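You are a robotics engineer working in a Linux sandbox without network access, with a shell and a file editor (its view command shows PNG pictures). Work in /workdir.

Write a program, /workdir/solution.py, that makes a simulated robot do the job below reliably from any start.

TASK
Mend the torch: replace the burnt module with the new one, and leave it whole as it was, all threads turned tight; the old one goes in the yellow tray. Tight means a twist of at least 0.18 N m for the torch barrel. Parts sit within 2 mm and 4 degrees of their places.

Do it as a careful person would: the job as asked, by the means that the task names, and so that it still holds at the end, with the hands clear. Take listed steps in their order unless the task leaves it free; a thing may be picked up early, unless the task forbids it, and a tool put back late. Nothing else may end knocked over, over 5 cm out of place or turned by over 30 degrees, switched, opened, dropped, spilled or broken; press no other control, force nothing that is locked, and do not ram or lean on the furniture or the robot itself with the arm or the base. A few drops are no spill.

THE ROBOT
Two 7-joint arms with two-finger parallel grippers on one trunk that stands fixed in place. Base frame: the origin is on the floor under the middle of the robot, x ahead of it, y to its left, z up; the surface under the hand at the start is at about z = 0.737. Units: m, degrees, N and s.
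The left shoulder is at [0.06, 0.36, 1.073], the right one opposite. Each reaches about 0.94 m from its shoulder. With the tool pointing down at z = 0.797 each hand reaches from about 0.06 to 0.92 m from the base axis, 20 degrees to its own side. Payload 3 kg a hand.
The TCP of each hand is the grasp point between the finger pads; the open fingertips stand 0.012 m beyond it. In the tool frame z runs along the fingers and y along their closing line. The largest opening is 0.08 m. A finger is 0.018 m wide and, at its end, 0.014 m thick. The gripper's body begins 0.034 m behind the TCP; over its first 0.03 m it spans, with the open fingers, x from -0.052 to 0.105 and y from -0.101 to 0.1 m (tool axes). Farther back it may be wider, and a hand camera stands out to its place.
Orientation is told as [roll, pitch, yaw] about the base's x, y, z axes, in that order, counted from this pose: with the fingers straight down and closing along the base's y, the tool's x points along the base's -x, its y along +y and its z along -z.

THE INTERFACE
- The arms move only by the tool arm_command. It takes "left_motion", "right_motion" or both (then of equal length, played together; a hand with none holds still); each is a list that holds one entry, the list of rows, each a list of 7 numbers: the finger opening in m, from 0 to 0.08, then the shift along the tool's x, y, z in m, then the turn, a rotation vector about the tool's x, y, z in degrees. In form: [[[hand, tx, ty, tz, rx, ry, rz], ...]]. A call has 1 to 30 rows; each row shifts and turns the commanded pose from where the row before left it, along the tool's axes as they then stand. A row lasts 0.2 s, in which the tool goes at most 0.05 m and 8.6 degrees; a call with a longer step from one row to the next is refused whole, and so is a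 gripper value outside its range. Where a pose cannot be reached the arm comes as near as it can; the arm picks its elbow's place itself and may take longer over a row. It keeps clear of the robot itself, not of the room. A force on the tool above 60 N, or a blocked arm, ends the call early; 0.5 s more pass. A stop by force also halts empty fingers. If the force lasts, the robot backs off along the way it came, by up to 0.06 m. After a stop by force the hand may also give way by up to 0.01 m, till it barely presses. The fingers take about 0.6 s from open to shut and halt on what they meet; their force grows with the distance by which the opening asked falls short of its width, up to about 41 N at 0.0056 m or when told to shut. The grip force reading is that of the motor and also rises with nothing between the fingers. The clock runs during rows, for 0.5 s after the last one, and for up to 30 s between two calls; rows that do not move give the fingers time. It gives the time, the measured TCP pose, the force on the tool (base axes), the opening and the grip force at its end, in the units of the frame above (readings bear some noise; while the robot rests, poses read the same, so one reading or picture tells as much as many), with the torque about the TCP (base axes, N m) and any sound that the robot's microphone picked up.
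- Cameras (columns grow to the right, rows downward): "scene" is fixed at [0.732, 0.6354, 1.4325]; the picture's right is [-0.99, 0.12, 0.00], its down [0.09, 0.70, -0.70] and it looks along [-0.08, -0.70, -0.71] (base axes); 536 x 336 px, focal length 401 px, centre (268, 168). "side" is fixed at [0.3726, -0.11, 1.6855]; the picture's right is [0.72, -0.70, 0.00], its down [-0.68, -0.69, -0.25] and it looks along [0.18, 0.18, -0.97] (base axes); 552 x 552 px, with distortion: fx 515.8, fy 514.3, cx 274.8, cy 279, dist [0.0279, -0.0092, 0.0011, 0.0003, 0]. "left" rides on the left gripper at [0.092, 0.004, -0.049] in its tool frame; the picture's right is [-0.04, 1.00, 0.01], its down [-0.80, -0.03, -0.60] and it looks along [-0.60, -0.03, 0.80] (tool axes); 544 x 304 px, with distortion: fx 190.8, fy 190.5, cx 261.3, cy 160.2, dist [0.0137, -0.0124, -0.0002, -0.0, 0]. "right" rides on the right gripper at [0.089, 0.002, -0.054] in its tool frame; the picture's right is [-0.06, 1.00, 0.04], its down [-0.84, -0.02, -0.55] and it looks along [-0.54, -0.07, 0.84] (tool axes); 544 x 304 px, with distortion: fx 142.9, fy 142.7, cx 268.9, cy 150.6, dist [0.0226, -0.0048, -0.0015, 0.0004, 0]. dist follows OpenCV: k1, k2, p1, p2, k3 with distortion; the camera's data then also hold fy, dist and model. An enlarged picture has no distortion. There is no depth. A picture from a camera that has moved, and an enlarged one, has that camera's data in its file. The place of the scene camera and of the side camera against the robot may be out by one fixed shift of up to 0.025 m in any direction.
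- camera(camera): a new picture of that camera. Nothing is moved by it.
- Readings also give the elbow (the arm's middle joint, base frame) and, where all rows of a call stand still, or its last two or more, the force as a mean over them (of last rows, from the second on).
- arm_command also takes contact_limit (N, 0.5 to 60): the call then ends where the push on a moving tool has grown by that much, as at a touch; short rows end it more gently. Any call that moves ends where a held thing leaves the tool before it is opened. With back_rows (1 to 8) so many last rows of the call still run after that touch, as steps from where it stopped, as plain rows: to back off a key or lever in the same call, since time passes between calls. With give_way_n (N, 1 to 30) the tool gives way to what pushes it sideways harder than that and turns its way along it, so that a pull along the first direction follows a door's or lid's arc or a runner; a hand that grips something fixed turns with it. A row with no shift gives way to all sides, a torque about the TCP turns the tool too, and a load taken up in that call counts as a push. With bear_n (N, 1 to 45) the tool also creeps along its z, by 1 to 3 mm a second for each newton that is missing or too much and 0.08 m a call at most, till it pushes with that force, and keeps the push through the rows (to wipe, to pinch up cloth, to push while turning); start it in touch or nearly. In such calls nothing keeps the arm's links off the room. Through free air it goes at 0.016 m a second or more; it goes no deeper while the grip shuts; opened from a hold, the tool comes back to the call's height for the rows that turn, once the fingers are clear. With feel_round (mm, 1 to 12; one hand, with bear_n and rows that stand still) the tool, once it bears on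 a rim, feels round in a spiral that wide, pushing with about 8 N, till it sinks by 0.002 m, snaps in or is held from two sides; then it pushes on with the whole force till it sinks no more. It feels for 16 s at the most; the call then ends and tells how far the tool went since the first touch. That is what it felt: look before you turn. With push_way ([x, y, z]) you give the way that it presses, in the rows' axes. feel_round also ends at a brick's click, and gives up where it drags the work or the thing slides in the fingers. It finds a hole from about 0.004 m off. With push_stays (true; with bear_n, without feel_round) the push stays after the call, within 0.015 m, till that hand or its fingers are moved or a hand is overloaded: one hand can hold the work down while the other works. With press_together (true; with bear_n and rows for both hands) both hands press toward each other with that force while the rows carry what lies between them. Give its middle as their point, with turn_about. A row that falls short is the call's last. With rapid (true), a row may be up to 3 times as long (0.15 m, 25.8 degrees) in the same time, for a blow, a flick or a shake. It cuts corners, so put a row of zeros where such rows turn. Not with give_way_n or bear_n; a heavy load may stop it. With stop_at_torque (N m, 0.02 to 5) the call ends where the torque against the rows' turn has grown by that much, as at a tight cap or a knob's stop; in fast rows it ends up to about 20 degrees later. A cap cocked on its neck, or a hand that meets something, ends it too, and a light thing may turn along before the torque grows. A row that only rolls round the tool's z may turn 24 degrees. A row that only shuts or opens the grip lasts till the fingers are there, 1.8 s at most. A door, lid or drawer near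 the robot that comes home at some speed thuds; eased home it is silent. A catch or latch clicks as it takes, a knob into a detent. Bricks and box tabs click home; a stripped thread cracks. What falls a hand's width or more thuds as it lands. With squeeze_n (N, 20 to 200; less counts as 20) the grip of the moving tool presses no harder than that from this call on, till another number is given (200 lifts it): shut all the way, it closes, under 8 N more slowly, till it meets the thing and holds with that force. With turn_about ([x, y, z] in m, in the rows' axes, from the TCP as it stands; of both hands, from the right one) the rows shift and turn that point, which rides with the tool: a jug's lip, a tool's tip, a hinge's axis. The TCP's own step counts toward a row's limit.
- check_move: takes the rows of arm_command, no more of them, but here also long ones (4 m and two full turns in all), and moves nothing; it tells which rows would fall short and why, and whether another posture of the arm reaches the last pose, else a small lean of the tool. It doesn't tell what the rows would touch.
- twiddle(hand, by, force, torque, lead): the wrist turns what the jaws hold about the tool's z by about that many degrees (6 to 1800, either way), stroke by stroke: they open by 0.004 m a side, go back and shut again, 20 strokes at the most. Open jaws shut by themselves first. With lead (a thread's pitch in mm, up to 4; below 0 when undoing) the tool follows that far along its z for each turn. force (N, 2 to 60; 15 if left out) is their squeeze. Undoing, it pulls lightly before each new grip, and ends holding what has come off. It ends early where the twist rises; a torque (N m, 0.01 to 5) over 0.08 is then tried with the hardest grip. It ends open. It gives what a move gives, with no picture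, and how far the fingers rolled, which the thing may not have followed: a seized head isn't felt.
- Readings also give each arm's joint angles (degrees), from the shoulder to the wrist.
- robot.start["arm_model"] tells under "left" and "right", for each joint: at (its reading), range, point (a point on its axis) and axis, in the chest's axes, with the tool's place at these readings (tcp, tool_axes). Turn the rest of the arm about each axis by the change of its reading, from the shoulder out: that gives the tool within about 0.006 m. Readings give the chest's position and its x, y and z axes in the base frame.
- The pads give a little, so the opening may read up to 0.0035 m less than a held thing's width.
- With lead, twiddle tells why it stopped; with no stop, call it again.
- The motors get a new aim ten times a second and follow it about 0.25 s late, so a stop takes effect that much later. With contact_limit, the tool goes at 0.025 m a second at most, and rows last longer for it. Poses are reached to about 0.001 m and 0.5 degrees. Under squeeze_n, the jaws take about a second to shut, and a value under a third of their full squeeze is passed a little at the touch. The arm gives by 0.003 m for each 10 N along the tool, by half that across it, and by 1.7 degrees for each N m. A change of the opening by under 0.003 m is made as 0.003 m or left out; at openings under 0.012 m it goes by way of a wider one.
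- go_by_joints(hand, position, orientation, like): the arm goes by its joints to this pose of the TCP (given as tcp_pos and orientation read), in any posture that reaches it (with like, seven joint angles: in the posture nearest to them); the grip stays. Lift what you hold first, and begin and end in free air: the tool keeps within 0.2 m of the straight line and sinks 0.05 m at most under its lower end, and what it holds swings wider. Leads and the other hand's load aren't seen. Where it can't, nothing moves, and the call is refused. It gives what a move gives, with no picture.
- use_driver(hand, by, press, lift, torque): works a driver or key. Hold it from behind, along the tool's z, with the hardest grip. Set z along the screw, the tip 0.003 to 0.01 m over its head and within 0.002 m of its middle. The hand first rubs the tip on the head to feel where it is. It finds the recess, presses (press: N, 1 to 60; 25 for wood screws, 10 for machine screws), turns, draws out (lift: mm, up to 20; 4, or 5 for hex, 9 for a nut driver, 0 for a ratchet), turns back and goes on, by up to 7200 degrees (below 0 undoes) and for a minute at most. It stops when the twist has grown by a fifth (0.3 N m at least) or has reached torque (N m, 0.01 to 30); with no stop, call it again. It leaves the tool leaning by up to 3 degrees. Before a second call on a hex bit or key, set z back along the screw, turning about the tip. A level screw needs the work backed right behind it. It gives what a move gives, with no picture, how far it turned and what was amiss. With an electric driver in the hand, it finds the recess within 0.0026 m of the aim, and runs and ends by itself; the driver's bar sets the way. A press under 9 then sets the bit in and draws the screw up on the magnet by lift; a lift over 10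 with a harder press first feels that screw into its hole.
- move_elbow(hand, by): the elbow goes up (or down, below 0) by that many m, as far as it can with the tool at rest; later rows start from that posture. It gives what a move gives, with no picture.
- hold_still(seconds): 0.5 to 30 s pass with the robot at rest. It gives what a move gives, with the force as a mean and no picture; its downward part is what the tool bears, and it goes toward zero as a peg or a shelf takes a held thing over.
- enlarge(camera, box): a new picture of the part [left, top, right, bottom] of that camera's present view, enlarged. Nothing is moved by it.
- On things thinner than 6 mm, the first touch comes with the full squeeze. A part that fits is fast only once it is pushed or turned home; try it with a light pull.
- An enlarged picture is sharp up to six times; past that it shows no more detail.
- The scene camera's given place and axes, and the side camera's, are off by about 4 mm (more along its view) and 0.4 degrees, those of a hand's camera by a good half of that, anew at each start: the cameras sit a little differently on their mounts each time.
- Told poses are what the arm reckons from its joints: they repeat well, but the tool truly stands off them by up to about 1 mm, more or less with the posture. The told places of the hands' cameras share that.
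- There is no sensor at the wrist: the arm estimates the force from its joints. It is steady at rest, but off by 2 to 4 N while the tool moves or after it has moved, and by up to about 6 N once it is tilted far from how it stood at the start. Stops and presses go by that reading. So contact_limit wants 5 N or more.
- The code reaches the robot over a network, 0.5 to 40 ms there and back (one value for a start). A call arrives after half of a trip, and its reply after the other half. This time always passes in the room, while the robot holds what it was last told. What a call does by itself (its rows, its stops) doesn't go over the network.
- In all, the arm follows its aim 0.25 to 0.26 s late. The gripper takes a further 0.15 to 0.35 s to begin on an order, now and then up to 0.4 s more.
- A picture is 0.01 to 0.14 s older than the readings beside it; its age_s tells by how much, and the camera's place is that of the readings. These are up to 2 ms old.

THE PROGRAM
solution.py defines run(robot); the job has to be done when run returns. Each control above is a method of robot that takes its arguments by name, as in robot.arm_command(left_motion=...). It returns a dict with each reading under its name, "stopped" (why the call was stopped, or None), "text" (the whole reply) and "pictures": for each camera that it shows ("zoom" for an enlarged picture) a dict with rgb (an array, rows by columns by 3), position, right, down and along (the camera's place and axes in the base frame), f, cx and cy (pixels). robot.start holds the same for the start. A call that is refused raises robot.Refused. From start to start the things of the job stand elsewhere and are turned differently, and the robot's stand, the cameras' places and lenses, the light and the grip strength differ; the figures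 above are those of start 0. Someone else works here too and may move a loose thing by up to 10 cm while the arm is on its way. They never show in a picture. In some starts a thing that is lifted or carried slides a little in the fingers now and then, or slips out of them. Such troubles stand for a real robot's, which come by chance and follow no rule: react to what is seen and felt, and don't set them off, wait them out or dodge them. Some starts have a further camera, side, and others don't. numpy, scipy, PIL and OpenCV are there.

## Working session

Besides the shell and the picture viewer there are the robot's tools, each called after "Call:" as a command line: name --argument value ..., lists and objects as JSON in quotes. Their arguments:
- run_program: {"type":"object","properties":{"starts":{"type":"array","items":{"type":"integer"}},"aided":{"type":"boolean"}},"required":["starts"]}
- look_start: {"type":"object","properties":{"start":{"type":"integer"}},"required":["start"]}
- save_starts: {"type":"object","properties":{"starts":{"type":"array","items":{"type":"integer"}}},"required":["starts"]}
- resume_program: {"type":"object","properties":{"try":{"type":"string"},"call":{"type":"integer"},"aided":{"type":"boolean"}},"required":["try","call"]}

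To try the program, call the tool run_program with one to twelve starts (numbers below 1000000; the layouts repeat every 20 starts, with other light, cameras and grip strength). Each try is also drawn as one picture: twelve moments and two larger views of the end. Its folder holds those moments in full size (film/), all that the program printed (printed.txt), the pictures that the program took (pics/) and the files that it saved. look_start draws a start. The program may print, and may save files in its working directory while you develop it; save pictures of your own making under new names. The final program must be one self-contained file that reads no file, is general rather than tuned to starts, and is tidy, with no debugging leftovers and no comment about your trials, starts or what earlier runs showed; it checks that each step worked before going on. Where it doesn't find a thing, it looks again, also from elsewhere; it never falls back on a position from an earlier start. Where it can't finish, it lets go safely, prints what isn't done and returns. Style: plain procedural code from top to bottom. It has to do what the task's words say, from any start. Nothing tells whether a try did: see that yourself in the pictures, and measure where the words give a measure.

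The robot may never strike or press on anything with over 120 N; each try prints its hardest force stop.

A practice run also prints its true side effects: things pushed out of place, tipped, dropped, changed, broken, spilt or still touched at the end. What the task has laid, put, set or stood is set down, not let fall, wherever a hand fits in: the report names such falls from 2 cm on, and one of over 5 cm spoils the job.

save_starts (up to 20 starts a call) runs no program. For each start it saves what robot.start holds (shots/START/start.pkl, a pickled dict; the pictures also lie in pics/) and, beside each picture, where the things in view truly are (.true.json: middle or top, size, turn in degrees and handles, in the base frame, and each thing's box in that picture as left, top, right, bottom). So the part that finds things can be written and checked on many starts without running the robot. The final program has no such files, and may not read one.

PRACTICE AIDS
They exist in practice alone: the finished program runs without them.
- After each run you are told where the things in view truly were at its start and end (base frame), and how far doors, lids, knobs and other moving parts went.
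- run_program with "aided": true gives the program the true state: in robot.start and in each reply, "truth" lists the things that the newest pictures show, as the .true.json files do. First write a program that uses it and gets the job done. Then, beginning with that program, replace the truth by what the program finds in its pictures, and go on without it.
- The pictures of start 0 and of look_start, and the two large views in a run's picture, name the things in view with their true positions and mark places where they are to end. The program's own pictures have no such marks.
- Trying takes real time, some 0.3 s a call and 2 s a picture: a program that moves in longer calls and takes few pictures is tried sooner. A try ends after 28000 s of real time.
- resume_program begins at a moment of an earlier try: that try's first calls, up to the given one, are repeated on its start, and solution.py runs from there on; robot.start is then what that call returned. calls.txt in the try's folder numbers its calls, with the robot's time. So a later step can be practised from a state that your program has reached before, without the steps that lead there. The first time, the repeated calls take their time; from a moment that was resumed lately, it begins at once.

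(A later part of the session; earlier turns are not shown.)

Call:
run_program --starts '[80,81,82,83,84,85,86,87,88,89]'

```text
start 80: the program ran to its end; ended at 506 s after 311 calls; force stops 0; side effects: none; picture: runs/053_start80/film.png
truly, at the start (base frame, m): new module middle [0.529, -0.152, 0.751], turned -42.0 degrees; torch reflector middle [0.627, 0.13, 0.817], turned -88.0 degrees; torch lens middle [0.627, 0.13, 0.835], turned -88.0 degrees; torch barrel middle [0.627, 0.13, 0.814], turned 71.0 degrees; yellow tray top [0.636, -0.053, 0.741], turned -92.0 degrees; tumbler middle [0.553, 0.271, 0.783], turned 91.0 degrees; wire middle [0.536, 0.52, 0.829], turned to 0.0 degrees (shut 0.0, open 80.0); wire middle [0.536, 0.52, 0.805], turned to -0.0 degrees (shut 0.0, open 80.0); wire middle [0.535, 0.548, 0.829], turned to 0.0 degrees (shut 0.0, open 80.0); flat brown box lid flap middle [0.63, -0.257, 0.738], turned to 0.0 degrees (shut 90.0, open 0.0); red lock peg middle [0.539, 0.492, 0.758], turned -88.0 degrees; torch case middle [0.627, 0.13, 0.767], turned -88.0 degrees; wire middle [0.535, 0.548, 0.805], turned to -0.0 degrees (shut 0.0, open 80.0); flat brown box left lid wing middle [0.525, -0.352, 0.738], turned to 0.0 degrees (shut 90.0, open 0.0); thick yellow wire middle [0.538, 0.52, 0.767], turned -88.0 degrees; wire middle [0.534, 0.576, 0.829], turned to 0.0 degrees (shut 0.0, open 80.0)
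truly, at the end (base frame, m): new module middle [0.627, 0.13, 0.798], turned -34.0 degrees; torch reflector middle [0.627, 0.129, 0.817], turned -91.0 degrees; torch lens middle [0.628, 0.129, 0.835], turned -90.0 degrees; torch barrel middle [0.627, 0.13, 0.813], turned 147.0 degrees; burnt module middle [0.64, -0.05, 0.756], turned -88.0 degrees; yellow tray top [0.636, -0.053, 0.741], turned -92.0 degrees; torch case middle [0.627, 0.13, 0.767], turned -87.0 degrees; leaflet middle [0.844, 0.179, 0.869], turned -86.0 degrees; tumbler middle [0.553, 0.271, 0.783], turned 91.0 degrees; yellow tray middle [0.636, -0.053, 0.749], turned -92.0 degrees; flat brown box left front ear middle [0.526, -0.661, 0.738], turned to -0.0 degrees (shut 90.0, open 0.0); red bundle middle [0.569, -0.808, 0.75], turned -161.0 degrees
truly, parts that move: wire turns from 0 (shut) to 80 (open) degrees: 0 at the start, 0 to 0 on the way, 0 at the end; wire turns from 0 (shut) to 80 (open) degrees: -0 at the start, -0 to -0 on the way, -0 at the end; wire turns from 0 (shut) to 80 (open) degrees: 0 at the start, 0 to 0 on the way, 0 at the end; flat brown box lid flap turns from 90 (shut) to 0 (open) degrees: 0 at the start, 0 to 0 on the way, 0 at the end; wire turns from 0 (shut) to 80 (open) degrees: -0 at the start, -0 to -0 on the way, -0 at the end; flat brown box left lid wing turns from 90 (shut) to 0 (open) degrees: 0 at the start, 0 to 0 on the way, 0 at the end; wire turns from 0 (shut) to 80 (open) degrees: 0 at the start, 0 to 0 on the way, 0 at the end; wire turns from 0 (shut) to 80 (open) degrees: -0 at the start, -0 to -0 on the way, -0 at the end
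The torch is mended and the burnt module is in the tray.

start 81: the program ran to its end; ended at 554 s after 344 calls; force stops 0; side effects: none; picture: runs/053_start81/film.png
truly, at the start (base frame, m): new module middle [0.495, -0.078, 0.753], turned -49.0 degrees; torch reflector middle [0.436, 0.067, 0.818], turned -92.0 degrees; torch lens middle [0.436, 0.067, 0.836], turned -92.0 degrees; torch barrel middle [0.436, 0.067, 0.814], turned -92.0 degrees; yellow tray top [0.331, 0.05, 0.743], turned 180.0 degrees; wire middle [0.38, 0.463, 0.83], turned to -0.0 degrees (shut 0.0, open 80.0); wire middle [0.381, 0.491, 0.83], turned to -0.0 degrees (shut 0.0, open 80.0); wire middle [0.379, 0.463, 0.806], turned to -0.0 degrees (shut 0.0, open 80.0); wire middle [0.382, 0.519, 0.83], turned to -0.0 degrees (shut 0.0, open 80.0); red lock peg middle [0.376, 0.435, 0.76], turned -92.0 degrees; thick yellow wire middle [0.378, 0.463, 0.769], turned -92.0 degrees; wire middle [0.383, 0.547, 0.83], turned to -0.0 degrees (shut 0.0, open 80.0); leaflet middle [0.644, -0.001, 0.872], turned -93.0 degrees; wire middle [0.379, 0.575, 0.83], turned to 0.0 degrees (shut 0.0, open 80.0); torch case middle [0.436, 0.067, 0.769], turned -92.0 degrees; wire middle [0.38, 0.575, 0.806], turned to -0.0 degrees (shut 0.0, open 80.0)
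truly, at the end (base frame, m): new module middle [0.436, 0.068, 0.799], turned -61.0 degrees; torch reflector middle [0.436, 0.068, 0.818], turned -99.0 degrees; torch lens middle [0.436, 0.069, 0.836], turned -100.0 degrees; torch barrel middle [0.436, 0.067, 0.814], turned -69.0 degrees; burnt module middle [0.321, 0.051, 0.758], turned -90.0 degrees; yellow tray top [0.331, 0.05, 0.743], turned 180.0 degrees; torch case middle [0.436, 0.067, 0.769], turned -91.0 degrees; leaflet middle [0.644, -0.001, 0.872], turned -93.0 degrees; yellow tray middle [0.331, 0.05, 0.751], turned 180.0 degrees; flat brown box wall top middle [0.394, -0.742, 0.741], turned to -0.0 degrees (shut 90.0, open 0.0); flat brown box inner wall middle [0.393, -0.766, 0.741], turned to 0.0 degrees (shut 90.0, open 0.0); flat brown box front wall middle [0.395, -0.717, 0.741], turned to -0.0 degrees (shut 90.0, open 0.0); red bundle middle [0.309, -0.864, 0.753], turned -165.0 degrees; flat brown box left front ear middle [0.277, -0.714, 0.741], turned to -0.0 degrees (shut 90.0, open 0.0); green bundle middle [0.459, -0.874, 0.753], turned -97.0 degrees; flat brown box right front ear middle [0.513, -0.723, 0.741], turned to -0.0 degrees (shut 90.0, open 0.0)
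truly, parts that move: wire turns from 0 (shut) to 80 (open) degrees: -0 at the start, -0 to -0 on the way, -0 at the end; wire turns from 0 (shut) to 80 (open) degrees: -0 at the start, -0 to -0 on the way, -0 at the end; wire turns from 0 (shut) to 80 (open) degrees: -0 at the start, -0 to -0 on the way, -0 at the end; wire turns from 0 (shut) to 80 (open) degrees: -0 at the start, -0 to -0 on the way, -0 at the end; wire turns from 0 (shut) to 80 (open) degrees: -0 at the start, -0 to -0 on the way, -0 at the end; wire turns from 0 (shut) to 80 (open) degrees: 0 at the start, 0 to 0 on the way, 0 at the end; wire turns from 0 (shut) to 80 (open) degrees: -0 at the start, -0 to -0 on the way, -0 at the end; flat brown box wall top turns from 90 (shut) to 0 (open) degrees: -0 at the start, -0 to -0 on the way, -0 at the end
The torch is mended and the burnt module is in the tray.

start 82: the program ran to its end; ended at 491 s after 320 calls; force stops 0; side effects: none; picture: runs/053_start82/film.png
truly, at the start (base frame, m): new module middle [0.462, -0.194, 0.749], turned -83.0 degrees; torch reflector middle [0.555, 0.093, 0.815], turned -96.0 degrees; torch lens middle [0.555, 0.093, 0.832], turned -96.0 degrees; torch barrel middle [0.555, 0.093, 0.81], turned -96.0 degrees; yellow tray top [0.433, 0.061, 0.738], turned -137.0 degrees; leaflet middle [0.758, -0.054, 0.867], turned -86.0 degrees; tea jar middle [0.495, 0.294, 0.785], turned 145.0 degrees; plastic cup middle [0.637, 0.3, 0.8], turned 115.0 degrees; torch case middle [0.555, 0.093, 0.765], turned -96.0 degrees; wire middle [0.52, 0.496, 0.817], turned to 0.0 degrees (shut 0.0, open 80.0); flat brown box lid flap middle [0.505, -0.29, 0.736], turned to 0.0 degrees (shut 90.0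, open 0.0); wire middle [0.522, 0.522, 0.817], turned to 0.0 degrees (shut 0.0, open 80.0); red lock peg middle [0.519, 0.471, 0.754], turned -96.0 degrees; yellow tray middle [0.433, 0.061, 0.745], turned -137.0 degrees; wire middle [0.525, 0.547, 0.817], turned to 0.0 degrees (shut 0.0, open 80.0); thick yellow wire middle [0.521, 0.496, 0.762], turned -96.0 degrees
truly, at the end (base frame, m): new module middle [0.555, 0.094, 0.795], turned -38.0 degrees; torch reflector middle [0.555, 0.094, 0.815], turned -111.0 degrees; torch lens middle [0.555, 0.094, 0.832], turned -111.0 degrees; torch barrel middle [0.555, 0.093, 0.81], turned 92.0 degrees; burnt module middle [0.43, 0.06, 0.753], turned -103.0 degrees; yellow tray top [0.434, 0.061, 0.738], turned -137.0 degrees; torch case middle [0.555, 0.093, 0.765], turned -95.0 degrees; leaflet middle [0.758, -0.054, 0.867], turned -86.0 degrees; yellow tray middle [0.434, 0.061, 0.745], turned -137.0 degrees; tea jar middle [0.495, 0.294, 0.785], turned 145.0 degrees; plastic cup middle [0.637, 0.3, 0.8], turned 115.0 degrees; red bundle middle [0.368, -0.827, 0.747], turned -92.0 degrees; flat brown box inner wall middle [0.458, -0.735, 0.736], turned to 0.0 degrees (shut 90.0, open 0.0); flat brown box left front ear middle [0.346, -0.676, 0.736], turned to -0.0 degrees (shut 90.0, open 0.0); flat brown box wall top middle [0.461, -0.711, 0.736], turned to -0.0 degrees (shut 90.0, open 0.0); flat brown box front wall middle [0.464, -0.686, 0.736], turned to -0.0 degrees (shut 90.0, open 0.0)
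truly, parts that move: wire turns from 0 (shut) to 80 (open) degrees: 0 at the start, 0 to 0 on the way, 0 at the end; flat brown box lid flap turns from 90 (shut) to 0 (open) degrees: 0 at the start, 0 to 0 on the way, 0 at the end; wire turns from 0 (shut) to 80 (open) degrees: 0 at the start, 0 to 0 on the way, 0 at the end; wire turns from 0 (shut) to 80 (open) degrees: 0 at the start, 0 to 0 on the way, 0 at the end; flat brown box inner wall turns from 90 (shut) to 0 (open) degrees: 0 at the start, 0 to 0 on the way, 0 at the end; flat brown box left front ear turns from 90 (shut) to 0 (open) degrees: -0 at the start, -0 to -0 on the way, -0 at the end; flat brown box wall top turns from 90 (shut) to 0 (open) degrees: -0 at the start, -0 to -0 on the way, -0 at the end; flat brown box front wall turns from 90 (shut) to 0 (open) degrees: -0 at the start, -0 to -0 on the way, -0 at the end
The torch is mended and the burnt module is in the tray.

start 83: the program ran to its end; ended at 650 s after 413 calls; force stops 0; side effects: none; picture: runs/053_start83/film.png
truly, at the start (base frame, m): new module middle [0.508, -0.08, 0.748], turned 92.0 degrees; torch reflector middle [0.516, 0.059, 0.809], turned -90.0 degrees; torch lens middle [0.516, 0.059, 0.826], turned -90.0 degrees; torch barrel middle [0.516, 0.059, 0.805], turned -90.0 degrees; yellow tray top [0.41, 0.055, 0.738], turned 113.0 degrees; tumbler middle [0.515, 0.282, 0.78], turned -13.0 degrees; torch case middle [0.516, 0.059, 0.763], turned -90.0 degrees; wire middle [0.446, 0.453, 0.823], turned to -0.0 degrees (shut 0.0, open 80.0); yellow tray middle [0.41, 0.055, 0.744], turned 113.0 degrees; wire middle [0.445, 0.453, 0.8], turned to -0.0 degrees (shut 0.0, open 80.0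); wire middle [0.446, 0.48, 0.823], turned to -0.0 degrees (shut 0.0, open 80.0); red lock peg middle [0.443, 0.426, 0.755], turned -90.0 degrees; leaflet middle [0.701, 0.019, 0.867], turned -98.0 degrees; wire middle [0.445, 0.48, 0.8], turned to -0.0 degrees (shut 0.0, open 80.0); thick yellow wire middle [0.444, 0.453, 0.763], turned -90.0 degrees; wire middle [0.446, 0.508, 0.823], turned to -0.0 degrees (shut 0.0, open 80.0)
truly, at the end (base frame, m): new module middle [0.516, 0.059, 0.791], turned 48.0 degrees; torch reflector middle [0.516, 0.059, 0.809], turned -83.0 degrees; torch lens middle [0.517, 0.059, 0.826], turned -83.0 degrees; torch barrel middle [0.516, 0.059, 0.805], turned 54.0 degrees; burnt module middle [0.409, 0.056, 0.751], turned -72.0 degrees; yellow tray top [0.41, 0.055, 0.738], turned 113.0 degrees; torch case middle [0.516, 0.059, 0.763], turned -90.0 degrees; leaflet middle [0.701, 0.019, 0.867], turned -98.0 degrees; yellow tray middle [0.41, 0.055, 0.744], turned 113.0 degrees; tumbler middle [0.515, 0.282, 0.78], turned -13.0 degrees; flat brown box left front ear middle [0.385, -0.728, 0.736], turned to -0.0 degrees (shut 90.0, open 0.0); red bundle middle [0.422, -0.876, 0.747], turned -86.0 degrees; flat brown box wall top middle [0.502, -0.751, 0.736], turned to -0.0 degrees (shut 90.0, open 0.0); flat brown box front wall middle [0.503, -0.726, 0.736], turned to -0.0 degrees (shut 90.0, open 0.0); flat brown box inner wall middle [0.502, -0.775, 0.736], turned to 0.0 degrees (shut 90.0, open 0.0); flat brown box left side middle [0.385, -0.622, 0.736], turned to 0.0 degrees (shut 90.0, open 0.0)
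truly, parts that move: wire turns from 0 (shut) to 80 (open) degrees: -0 at the start, -0 to -0 on the way, -0 at the end; wire turns from 0 (shut) to 80 (open) degrees: -0 at the start, -0 to -0 on the way, -0 at the end; wire turns from 0 (shut) to 80 (open) degrees: -0 at the start, -0 to -0 on the way, -0 at the end; wire turns from 0 (shut) to 80 (open) degrees: -0 at the start, -0 to -0 on the way, -0 at the end; wire turns from 0 (shut) to 80 (open) degrees: -0 at the start, -0 to -0 on the way, -0 at the end; flat brown box left front ear turns from 90 (shut) to 0 (open) degrees: -0 at the start, -0 to -0 on the way, -0 at the end; flat brown box wall top turns from 90 (shut) to 0 (open) degrees: -0 at the start, -0 to -0 on the way, -0 at the end; flat brown box front wall turns from 90 (shut) to 0 (open) degrees: -0 at the start, -0 to -0 on the way, -0 at the end
Trouble: the fingers did not shut on the new module
The torch is mended and the burnt module is in the tray.

start 84: the program ran to its end; ended at 526 s after 341 calls; force stops 0; side effects: none; picture: runs/053_start84/film.png
truly, at the start (base frame, m): new module middle [0.39, -0.236, 0.744], turned -28.0 degrees; torch reflector middle [0.463, 0.007, 0.804], turned -97.0 degrees; torch lens middle [0.463, 0.007, 0.819], turned -97.0 degrees; torch barrel middle [0.463, 0.007, 0.8], turned -97.0 degrees; yellow tray top [0.354, -0.073, 0.735], turned 146.0 degrees; tea jar middle [0.736, -0.394, 0.781], turned -27.0 degrees; leaflet middle [0.636, -0.039, 0.863], turned -96.0 degrees; tumbler middle [0.562, 0.355, 0.777], turned -140.0 degrees; flat brown box right lid wing middle [0.506, -0.479, 0.732], turned to 0.0 degrees (shut 90.0, open 0.0); flat brown box lid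 flap middle [0.408, -0.376, 0.732], turned to 0.0 degrees (shut 90.0, open 0.0); torch case middle [0.463, 0.007, 0.758], turned -97.0 degrees; flat brown box lid middle [0.398, -0.469, 0.732], turned to 0.0 degrees (shut 90.0, open 0.0); flat brown box right back ear middle [0.503, -0.581, 0.732], turned to 0.0 degrees (shut 90.0, open 0.0); flat brown box back wall middle [0.386, -0.566, 0.732], turned to -0.0 degrees (shut 90.0, open 0.0); leaflet middle [0.659, -0.72, 0.863], turned -97.0 degrees; flat brown box left lid wing middle [0.29, -0.453, 0.732], turned to 0.0 degrees (shut 90.0, open 0.0)
truly, at the end (base frame, m): new module middle [0.463, 0.007, 0.786], turned -29.0 degrees; torch reflector middle [0.463, 0.007, 0.804], turned -107.0 degrees; torch lens middle [0.463, 0.007, 0.819], turned -106.0 degrees; torch barrel middle [0.463, 0.007, 0.8], turned -76.0 degrees; burnt module middle [0.355, -0.074, 0.748], turned -53.0 degrees; yellow tray top [0.354, -0.073, 0.735], turned 146.0 degrees; leaflet middle [0.636, -0.039, 0.863], turned -96.0 degrees; torch case middle [0.463, 0.007, 0.758], turned -96.0 degrees; yellow tray middle [0.354, -0.073, 0.742], turned 146.0 degrees; green bundle middle [0.414, -0.934, 0.778], turned -102.0 degrees; flat brown box front wall middle [0.362, -0.771, 0.732], turned to -0.0 degrees (shut 90.0, open 0.0); flat brown box wall top middle [0.359, -0.796, 0.732], turned to -0.0 degrees (shut 90.0, open 0.0); flat brown box inner wall middle [0.356, -0.82, 0.732], turned to 0.0 degrees (shut 90.0, open 0.0); flat brown box middle [0.374, -0.669, 0.732], turned -7.0 degrees; flat brown box right front ear middle [0.479, -0.787, 0.732], turned to -0.0 degrees (shut 90.0, open 0.0); leaflet middle [0.659, -0.72, 0.863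], turned -97.0 degrees
truly, parts that move: flat brown box right lid wing turns from 90 (shut) to 0 (open) degrees: 0 at the start, 0 to 0 on the way, 0 at the end; flat brown box lid flap turns from 90 (shut) to 0 (open) degrees: 0 at the start, 0 to 0 on the way, 0 at the end; flat brown box lid turns from 90 (shut) to 0 (open) degrees: 0 at the start, 0 to 0 on the way, 0 at the end; flat brown box right back ear turns from 90 (shut) to 0 (open) degrees: 0 at the start, 0 to 0 on the way, 0 at the end; flat brown box back wall turns from 90 (shut) to 0 (open) degrees: -0 at the start, -0 to -0 on the way, -0 at the end; flat brown box left lid wing turns from 90 (shut) to 0 (open) degrees: 0 at the start, 0 to 0 on the way, 0 at the end; flat brown box front wall turns from 90 (shut) to 0 (open) degrees: -0 at the start, -0 to -0 on the way, -0 at the end; flat brown box wall top turns from 90 (shut) to 0 (open) degrees: -0 at the start, -0 to -0 on the way, -0 at the end
The torch is mended and the burnt module is in the tray.

start 85: the program ran to its end; ended at 479 s after 302 calls; force stops 0; side effects: none; picture: runs/053_start85/film.png
truly, at the start (base frame, m): new module middle [0.388, 0.141, 0.76], turned -121.0 degrees; torch reflector middle [0.493, 0.186, 0.824], turned -86.0 degrees; torch lens middle [0.493, 0.186, 0.84], turned -86.0 degrees; torch barrel middle [0.493, 0.186, 0.819], turned -86.0 degrees; yellow tray top [0.492, -0.012, 0.75], turned -113.0 degrees; yellow tray middle [0.492, -0.012, 0.757], turned -113.0 degrees; wire middle [0.391, 0.572, 0.841], turned to 0.0 degrees (shut 0.0, open 80.0); flat brown box lid flap middle [0.507, -0.2, 0.748], turned to 0.0 degrees (shut 90.0, open 0.0); wire middle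 [0.389, 0.601, 0.841], turned to 0.0 degrees (shut 0.0, open 80.0); tumbler middle [0.416, 0.406, 0.792], turned -42.0 degrees; wire middle [0.388, 0.63, 0.841], turned to 0.0 degrees (shut 0.0, open 80.0); wire middle [0.39, 0.601, 0.816], turned to 0.0 degrees (shut 0.0, open 80.0); tumbler middle [0.68, -0.216, 0.792], turned -152.0 degrees; red lock peg middle [0.396, 0.543, 0.768], turned -86.0 degrees; torch case middle [0.493, 0.186, 0.775], turned -86.0 degrees; thick yellow wire middle [0.393, 0.572, 0.778], turned -86.0 degrees
truly, at the end (base frame, m): new module middle [0.493, 0.187, 0.805], turned -176.0 degrees; torch reflector middle [0.493, 0.187, 0.824], turned -86.0 degrees; torch lens middle [0.493, 0.188, 0.84], turned -87.0 degrees; torch barrel middle [0.493, 0.186, 0.819], turned 23.0 degrees; burnt module middle [0.495, -0.016, 0.764], turned -110.0 degrees; yellow tray top [0.492, -0.012, 0.75], turned -113.0 degrees; torch case middle [0.493, 0.186, 0.775], turned -86.0 degrees; leaflet middle [0.722, 0.184, 0.879], turned -77.0 degrees; red bundle middle [0.462, -0.752, 0.758], turned -82.0 degrees; tumbler middle [0.416, 0.406, 0.792], turned -42.0 degrees; yellow tray middle [0.492, -0.012, 0.757], turned -113.0 degrees; blue bundle middle [0.472, -0.832, 0.758], turned -89.0 degrees; flat brown box left front ear middle [0.415, -0.607, 0.748], turned to -0.0 degrees (shut 90.0, open 0.0); flat brown box inner wall middle [0.535, -0.647, 0.748], turned to 0.0 degrees (shut 90.0, open 0.0); flat brown box wall top middle [0.534, -0.623, 0.748], turned to -0.0 degrees (shut 90.0, open 0.0); green bundle middle [0.612, -0.748, 0.758], turned -91.0 degrees
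truly, parts that move: wire turns from 0 (shut) to 80 (open) degrees: 0 at the start, 0 to 0 on the way, 0 at the end; flat brown box lid flap turns from 90 (shut) to 0 (open) degrees: 0 at the start, 0 to 0 on the way, 0 at the end; wire turns from 0 (shut) to 80 (open) degrees: 0 at the start, 0 to 0 on the way, 0 at the end; wire turns from 0 (shut) to 80 (open) degrees: 0 at the start, 0 to 0 on the way, 0 at the end; wire turns from 0 (shut) to 80 (open) degrees: 0 at the start, 0 to 0 on the way, 0 at the end; wire turns from 0 (shut) to 80 (open) degrees: 0 at the start, 0 to 0 on the way, 0 at the end; wire turns from 0 (shut) to 80 (open) degrees: 0 at the start, 0 to 0 on the way, 0 at the end; wire turns from 0 (shut) to 80 (open) degrees: 0 at the start, 0 to 0 on the way, 0 at the end
The torch is mended and the burnt module is in the tray.

start 86: the program ran to its end; ended at 505 s after 320 calls; force stops 0; side effects: none; picture: runs/053_start86/film.png
truly, at the start (base frame, m): new module middle [0.47, -0.047, 0.744], turned 2.0 degrees; torch reflector middle [0.519, 0.051, 0.803], turned -84.0 degrees; torch lens middle [0.519, 0.051, 0.819], turned -84.0 degrees; torch barrel middle [0.519, 0.051, 0.799], turned -84.0 degrees; yellow tray top [0.402, -0.124, 0.734], turned 11.0 degrees; tumbler middle [0.594, -0.246, 0.776], turned -55.0 degrees; flat brown box lid flap middle [0.548, -0.335, 0.732], turned to 0.0 degrees (shut 90.0, open 0.0); yellow tray middle [0.402, -0.124, 0.741], turned 11.0 degrees; flat brown box left lid wing middle [0.449, -0.436, 0.732], turned to 0.0 degrees (shut 90.0, open 0.0); leaflet middle [0.744, 0.026, 0.863], turned -72.0 degrees; flat brown box lid middle [0.557, -0.428, 0.732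], turned to 0.0 degrees (shut 90.0, open 0.0); torch case middle [0.519, 0.051, 0.758], turned -84.0 degrees; red lock peg middle [0.408, 0.414, 0.75], turned -84.0 degrees; flat brown box right lid wing middle [0.665, -0.415, 0.732], turned to 0.0 degrees (shut 90.0, open 0.0); flat brown box left back ear middle [0.45, -0.538, 0.732], turned to 0.0 degrees (shut 90.0, open 0.0); flat brown box back wall middle [0.567, -0.526, 0.732], turned to -0.0 degrees (shut 90.0, open 0.0)
truly, at the end (base frame, m): new module middle [0.519, 0.051, 0.785], turned 87.0 degrees; torch reflector middle [0.519, 0.052, 0.803], turned -90.0 degrees; torch lens middle [0.518, 0.052, 0.819], turned -91.0 degrees; torch barrel middle [0.52, 0.051, 0.799], turned 18.0 degrees; burnt module middle [0.405, -0.12, 0.747], turned -152.0 degrees; yellow tray top [0.402, -0.124, 0.734], turned 11.0 degrees; torch case middle [0.52, 0.051, 0.758], turned -83.0 degrees; leaflet middle [0.744, 0.026, 0.863], turned -72.0 degrees; yellow tray middle [0.402, -0.124, 0.741], turned 11.0 degrees; flat brown box left front ear middle [0.47, -0.745, 0.732], turned to -0.0 degrees (shut 90.0, open 0.0); flat brown box left side middle [0.46, -0.64, 0.732], turned to 0.0 degrees (shut 90.0, open 0.0); tumbler middle [0.594, -0.246, 0.776], turned -55.0 degrees; red bundle middle [0.523, -0.888, 0.744], turned -80.0 degrees
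truly, parts that move: flat brown box lid flap turns from 90 (shut) to 0 (open) degrees: 0 at the start, 0 to 0 on the way, 0 at the end; flat brown box left lid wing turns from 90 (shut) to 0 (open) degrees: 0 at the start, 0 to 0 on the way, 0 at the end; flat brown box lid turns from 90 (shut) to 0 (open) degrees: 0 at the start, 0 to 0 on the way, 0 at the end; flat brown box right lid wing turns from 90 (shut) to 0 (open) degrees: 0 at the start, 0 to 0 on the way, 0 at the end; flat brown box left back ear turns from 90 (shut) to 0 (open) degrees: 0 at the start, 0 to 0 on the way, 0 at the end; flat brown box back wall turns from 90 (shut) to 0 (open) degrees: -0 at the start, -0 to -0 on the way, -0 at the end; flat brown box left front ear turns from 90 (shut) to 0 (open) degrees: -0 at the start, -0 to -0 on the way, -0 at the end; flat brown box left side turns from 90 (shut) to 0 (open) degrees: 0 at the start, 0 to 0 on the way, 0 at the end
The torch is mended and the burnt module is in the tray.

start 87: the program ran to its end; ended at 563 s after 348 calls; force stops 0; side effects: none; picture: runs/053_start87/film.png
truly, at the start (base frame, m): new module middle [0.644, -0.107, 0.762], turned 35.0 degrees; torch reflector middle [0.684, 0.091, 0.829], turned -97.0 degrees; torch lens middle [0.684, 0.091, 0.847], turned -97.0 degrees; torch barrel middle [0.684, 0.091, 0.824], turned -97.0 degrees; burnt module middle [0.684, 0.091, 0.809], turned -97.0 degrees; yellow tray top [0.554, -0.093, 0.751], turned 86.0 degrees; yellow tray middle [0.554, -0.093, 0.758], turned 86.0 degrees; tumbler middle [0.558, 0.177, 0.793], turned 6.0 degrees; flat brown box lid flap middle [0.629, -0.292, 0.748], turned to 0.0 degrees (shut 90.0,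 open 0.0); flat brown box left lid wing middle [0.511, -0.369, 0.748], turned to 0.0 degrees (shut 90.0, open 0.0); flat brown box lid middle [0.618, -0.385, 0.748], turned to 0.0 degrees (shut 90.0, open 0.0); torch case middle [0.684, 0.091, 0.778], turned -97.0 degrees; wire middle [0.652, 0.491, 0.838], turned to 0.0 degrees (shut 0.0, open 80.0); wire middle [0.655, 0.519, 0.838], turned to 0.0 degrees (shut 0.0, open 80.0); flat brown box left back ear middle [0.49, -0.469, 0.748], turned to 0.0 degrees (shut 90.0, open 0.0); red lock peg middle [0.652, 0.463, 0.768], turned -97.0 degrees
truly, at the end (base frame, m): new module middle [0.684, 0.091, 0.809], turned 33.0 degrees; torch reflector middle [0.684, 0.091, 0.829], turned -123.0 degrees; torch lens middle [0.685, 0.091, 0.847], turned -123.0 degrees; torch barrel middle [0.684, 0.091, 0.824], turned -84.0 degrees; burnt module middle [0.554, -0.096, 0.766], turned -101.0 degrees; yellow tray top [0.554, -0.093, 0.751], turned 86.0 degrees; leaflet middle [0.851, 0.03, 0.879], turned -91.0 degrees; torch case middle [0.684, 0.091, 0.778], turned -96.0 degrees; tumbler middle [0.558, 0.177, 0.793], turned 6.0 degrees; red bundle middle [0.486, -0.827, 0.76], turned -93.0 degrees; yellow tray middle [0.554, -0.093, 0.758], turned 86.0 degrees; flat brown box left front ear middle [0.466, -0.676, 0.748], turned to -0.0 degrees (shut 90.0, open 0.0); blue bundle middle [0.482, -0.907, 0.761], turned -23.0 degrees; flat brown box inner wall middle [0.578, -0.736, 0.748], turned to 0.0 degrees (shut 90.0, open 0.0); flat brown box left side middle [0.478, -0.571, 0.748], turned to 0.0 degrees (shut 90.0, open 0.0); flat brown box wall top middle [0.58, -0.712, 0.748], turned to -0.0 degrees (shut 90.0, open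 0.0)
truly, parts that move: flat brown box lid flap turns from 90 (shut) to 0 (open) degrees: 0 at the start, 0 to 0 on the way, 0 at the end; flat brown box left lid wing turns from 90 (shut) to 0 (open) degrees: 0 at the start, 0 to 0 on the way, 0 at the end; flat brown box lid turns from 90 (shut) to 0 (open) degrees: 0 at the start, 0 to 0 on the way, 0 at the end; wire turns from 0 (shut) to 80 (open) degrees: 0 at the start, 0 to 0 on the way, 0 at the end; wire turns from 0 (shut) to 80 (open) degrees: 0 at the start, 0 to 0 on the way, 0 at the end; flat brown box left back ear turns from 90 (shut) to 0 (open) degrees: 0 at the start, 0 to 0 on the way, 0 at the end; flat brown box left front ear turns from 90 (shut) to 0 (open) degrees: -0 at the start, -0 to -0 on the way, -0 at the end; flat brown box inner wall turns from 90 (shut) to 0 (open) degrees: 0 at the start, 0 to 0 on the way, 0 at the end
The torch is mended and the burnt module is in the tray.

start 88: the program ran to its end; ended at 489 s after 318 calls; force stops 0; side effects: none; picture: runs/053_start88/film.png
truly, at the start (base frame, m): new module middle [0.431, -0.017, 0.76], turned 180.0 degrees; torch reflector middle [0.442, 0.073, 0.823], turned -89.0 degrees; torch lens middle [0.442, 0.073, 0.84], turned -89.0 degrees; torch barrel middle [0.442, 0.073, 0.819], turned -89.0 degrees; burnt module middle [0.442, 0.073, 0.804], turned -89.0 degrees; yellow tray top [0.327, -0.07, 0.751], turned -44.0 degrees; tumbler middle [0.612, -0.284, 0.793], turned -13.0 degrees; leaflet middle [0.709, 0.043, 0.879], turned -92.0 degrees; torch case middle [0.442, 0.073, 0.776], turned -89.0 degrees; flat brown box right lid wing middle [0.547, -0.404, 0.748], turned to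 0.0 degrees (shut 90.0, open 0.0); flat brown box lid flap middle [0.438, -0.314, 0.748], turned to 0.0 degrees (shut 90.0, open 0.0); red lock peg middle [0.363, 0.436, 0.768], turned -89.0 degrees; flat brown box lid middle [0.439, -0.408, 0.748], turned to 0.0 degrees (shut 90.0, open 0.0); flat brown box right back ear middle [0.558, -0.505, 0.748], turned to 0.0 degrees (shut 90.0, open 0.0); flat brown box back wall middle [0.44, -0.506, 0.748], turned to -0.0 degrees (shut 90.0, open 0.0); flat brown box left lid wing middle [0.33, -0.406, 0.748], turned to 0.0 degrees (shut 90.0, open 0.0)
truly, at the end (base frame, m): new module middle [0.443, 0.072, 0.804], turned -107.0 degrees; torch reflector middle [0.443, 0.073, 0.823], turned -87.0 degrees; torch lens middle [0.443, 0.073, 0.84], turned -89.0 degrees; torch barrel middle [0.443, 0.073, 0.819], turned 5.0 degrees; burnt module middle [0.33, -0.07, 0.764], turned 160.0 degrees; yellow tray top [0.327, -0.071, 0.751], turned -44.0 degrees; torch case middle [0.443, 0.073, 0.776], turned -89.0 degrees; leaflet middle [0.709, 0.043, 0.879], turned -92.0 degrees; yellow tray middle [0.327, -0.071, 0.757], turned -44.0 degrees; flat brown box wall top middle [0.443, -0.737, 0.748], turned to -0.0 degrees (shut 90.0, open 0.0); red bundle middle [0.365, -0.863, 0.76], turned -85.0 degrees; flat brown box inner wall middle [0.444, -0.762, 0.748], turned to 0.0 degrees (shut 90.0, open 0.0); flat brown box left front ear middle [0.325, -0.716, 0.748], turned to -0.0 degrees (shut 90.0, open 0.0); flat brown box front wall middle [0.443, -0.712, 0.748], turned to -0.0 degrees (shut 90.0, open 0.0); flat brown box left side middle [0.323, -0.611, 0.748], turned to 0.0 degrees (shut 90.0, open 0.0); green bundle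 middle [0.515, -0.866, 0.76], turned -94.0 degrees
truly, parts that move: flat brown box right lid wing turns from 90 (shut) to 0 (open) degrees: 0 at the start, 0 to 0 on the way, 0 at the end; flat brown box lid flap turns from 90 (shut) to 0 (open) degrees: 0 at the start, 0 to 0 on the way, 0 at the end; flat brown box lid turns from 90 (shut) to 0 (open) degrees: 0 at the start, 0 to 0 on the way, 0 at the end; flat brown box right back ear turns from 90 (shut) to 0 (open) degrees: 0 at the start, 0 to 0 on the way, 0 at the end; flat brown box back wall turns from 90 (shut) to 0 (open) degrees: -0 at the start, -0 to -0 on the way, -0 at the end; flat brown box left lid wing turns from 90 (shut) to 0 (open) degrees: 0 at the start, 0 to 0 on the way, 0 at the end; flat brown box wall top turns from 90 (shut) to 0 (open) degrees: -0 at the start, -0 to -0 on the way, -0 at the end; flat brown box inner wall turns from 90 (shut) to 0 (open) degrees: 0 at the start, 0 to 0 on the way, 0 at the end
The torch is mended and the burnt module is in the tray.

start 89: the program ran to its end; ended at 492 s after 305 calls; force stops 0; side effects: none; picture: runs/053_start89/film.png
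truly, at the start (base frame, m): new module middle [0.493, 0.013, 0.746], turned -25.0 degrees; torch reflector middle [0.583, 0.087, 0.814], turned -85.0 degrees; torch lens middle [0.583, 0.087, 0.832], turned -85.0 degrees; torch barrel middle [0.583, 0.087, 0.811], turned 176.0 degrees; yellow tray top [0.565, -0.095, 0.735], turned 48.0 degrees; yellow tray middle [0.565, -0.095, 0.743], turned 48.0 degrees; tumbler middle [0.732, -0.24, 0.777], turned -34.0 degrees; flat brown box lid flap middle [0.605, -0.299, 0.733], turned to 0.0 degrees (shut 90.0, open 0.0); torch case middle [0.583, 0.087, 0.763], turned -85.0 degrees; wire middle [0.476, 0.502, 0.814], turned to -0.0 degrees (shut 0.0, open 80.0); wire middle [0.474, 0.527, 0.814], turned to -0.0 degrees (shut 0.0, open 80.0); leaflet middle [0.788, 0.124, 0.864], turned -93.0 degrees; red lock peg middle [0.478, 0.452, 0.75], turned -85.0 degrees; wire middle [0.472, 0.553, 0.814], turned to -0.0 degrees (shut 0.0, open 80.0); thick yellow wire middle [0.477, 0.477, 0.758], turned -85.0 degrees; flat brown box lid middle [0.613, -0.392, 0.733], turned to 0.0 degrees (shut 90.0, open 0.0)
truly, at the end (base frame, m): new module middle [0.583, 0.087, 0.794], turned -68.0 degrees; torch reflector middle [0.583, 0.088, 0.814], turned -102.0 degrees; torch lens middle [0.583, 0.088, 0.832], turned -102.0 degrees; torch barrel middle [0.583, 0.087, 0.81], turned -19.0 degrees; burnt module middle [0.57, -0.099, 0.75], turned -107.0 degrees; yellow tray top [0.565, -0.095, 0.735], turned 48.0 degrees; torch case middle [0.583, 0.087, 0.763], turned -84.0 degrees; leaflet middle [0.788, 0.124, 0.864], turned -93.0 degrees; yellow tray middle [0.565, -0.095, 0.743], turned 48.0 degrees; flat brown box left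 front ear middle [0.521, -0.708, 0.733], turned to -0.0 degrees (shut 90.0, open 0.0); red bundle middle [0.571, -0.852, 0.745], turned -81.0 degrees
truly, parts that move: flat brown box lid flap turns from 90 (shut) to 0 (open) degrees: 0 at the start, 0 to 0 on the way, 0 at the end; wire turns from 0 (shut) to 80 (open) degrees: -0 at the start, -0 to -0 on the way, -0 at the end; wire turns from 0 (shut) to 80 (open) degrees: -0 at the start, -0 to -0 on the way, -0 at the end; wire turns from 0 (shut) to 80 (open) degrees: -0 at the start, -0 to -0 on the way, -0 at the end; flat brown box lid turns from 90 (shut) to 0 (open) degrees: 0 at the start, 0 to 0 on the way, 0 at the end; wire turns from 0 (shut) to 80 (open) degrees: -0 at the start, -0 to -0 on the way, -0 at the end; flat brown box left front ear turns from 90 (shut) to 0 (open) degrees: -0 at the start, -0 to -0 on the way, -0 at the end; flat brown box left side turns from 90 (shut) to 0 (open) degrees: 0 at the start, 0 to 0 on the way, 0 at the end
The torch is mended and the burnt module is in the tray.
```

View /workdir/runs/053_start83/film.png

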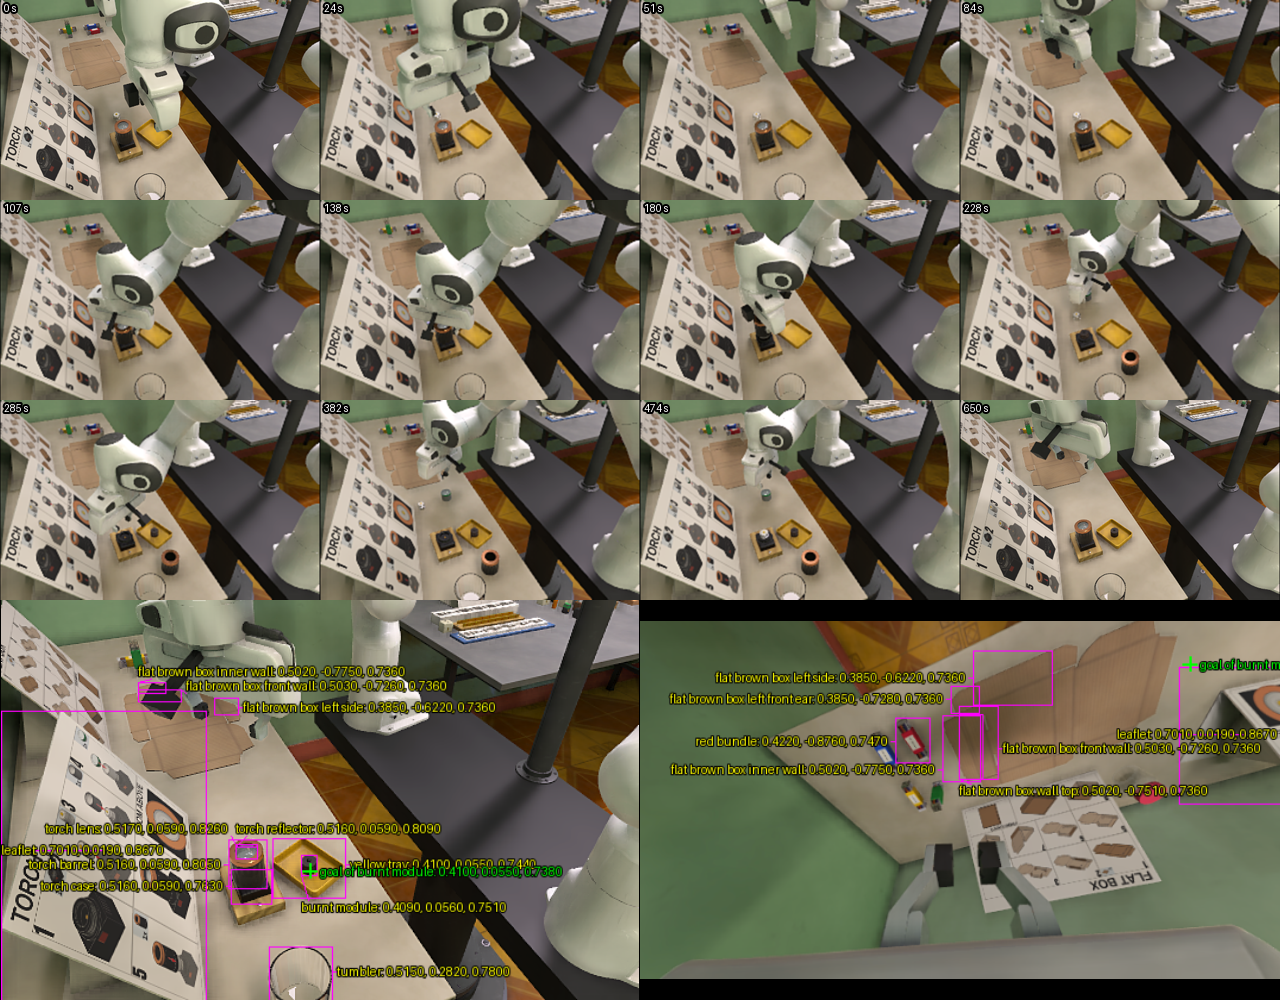

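```bash
cd /workdir; ls runs/053_start83/pics | wc -l; ls runs/053_start83/pics | grep png | sed -n 50,75p | tr '\n' ' '
```

```text
220
222_zoom.png 224_zoom.png 230_zoom.png 234_zoom.png 236_zoom.png 246_zoom.png 248_zoom.png 250_zoom.png 253_zoom.png 256_zoom.png 258_zoom.png 263_zoom.png 265_zoom.png 277_zoom.png 280_zoom.png 284_zoom.png 287_zoom.png 290_zoom.png 293_zoom.png 296_zoom.png 299_zoom.png 302_zoom.png 305_zoom.png 308_zoom.png 311_zoom.png 314_zoom.png 
```

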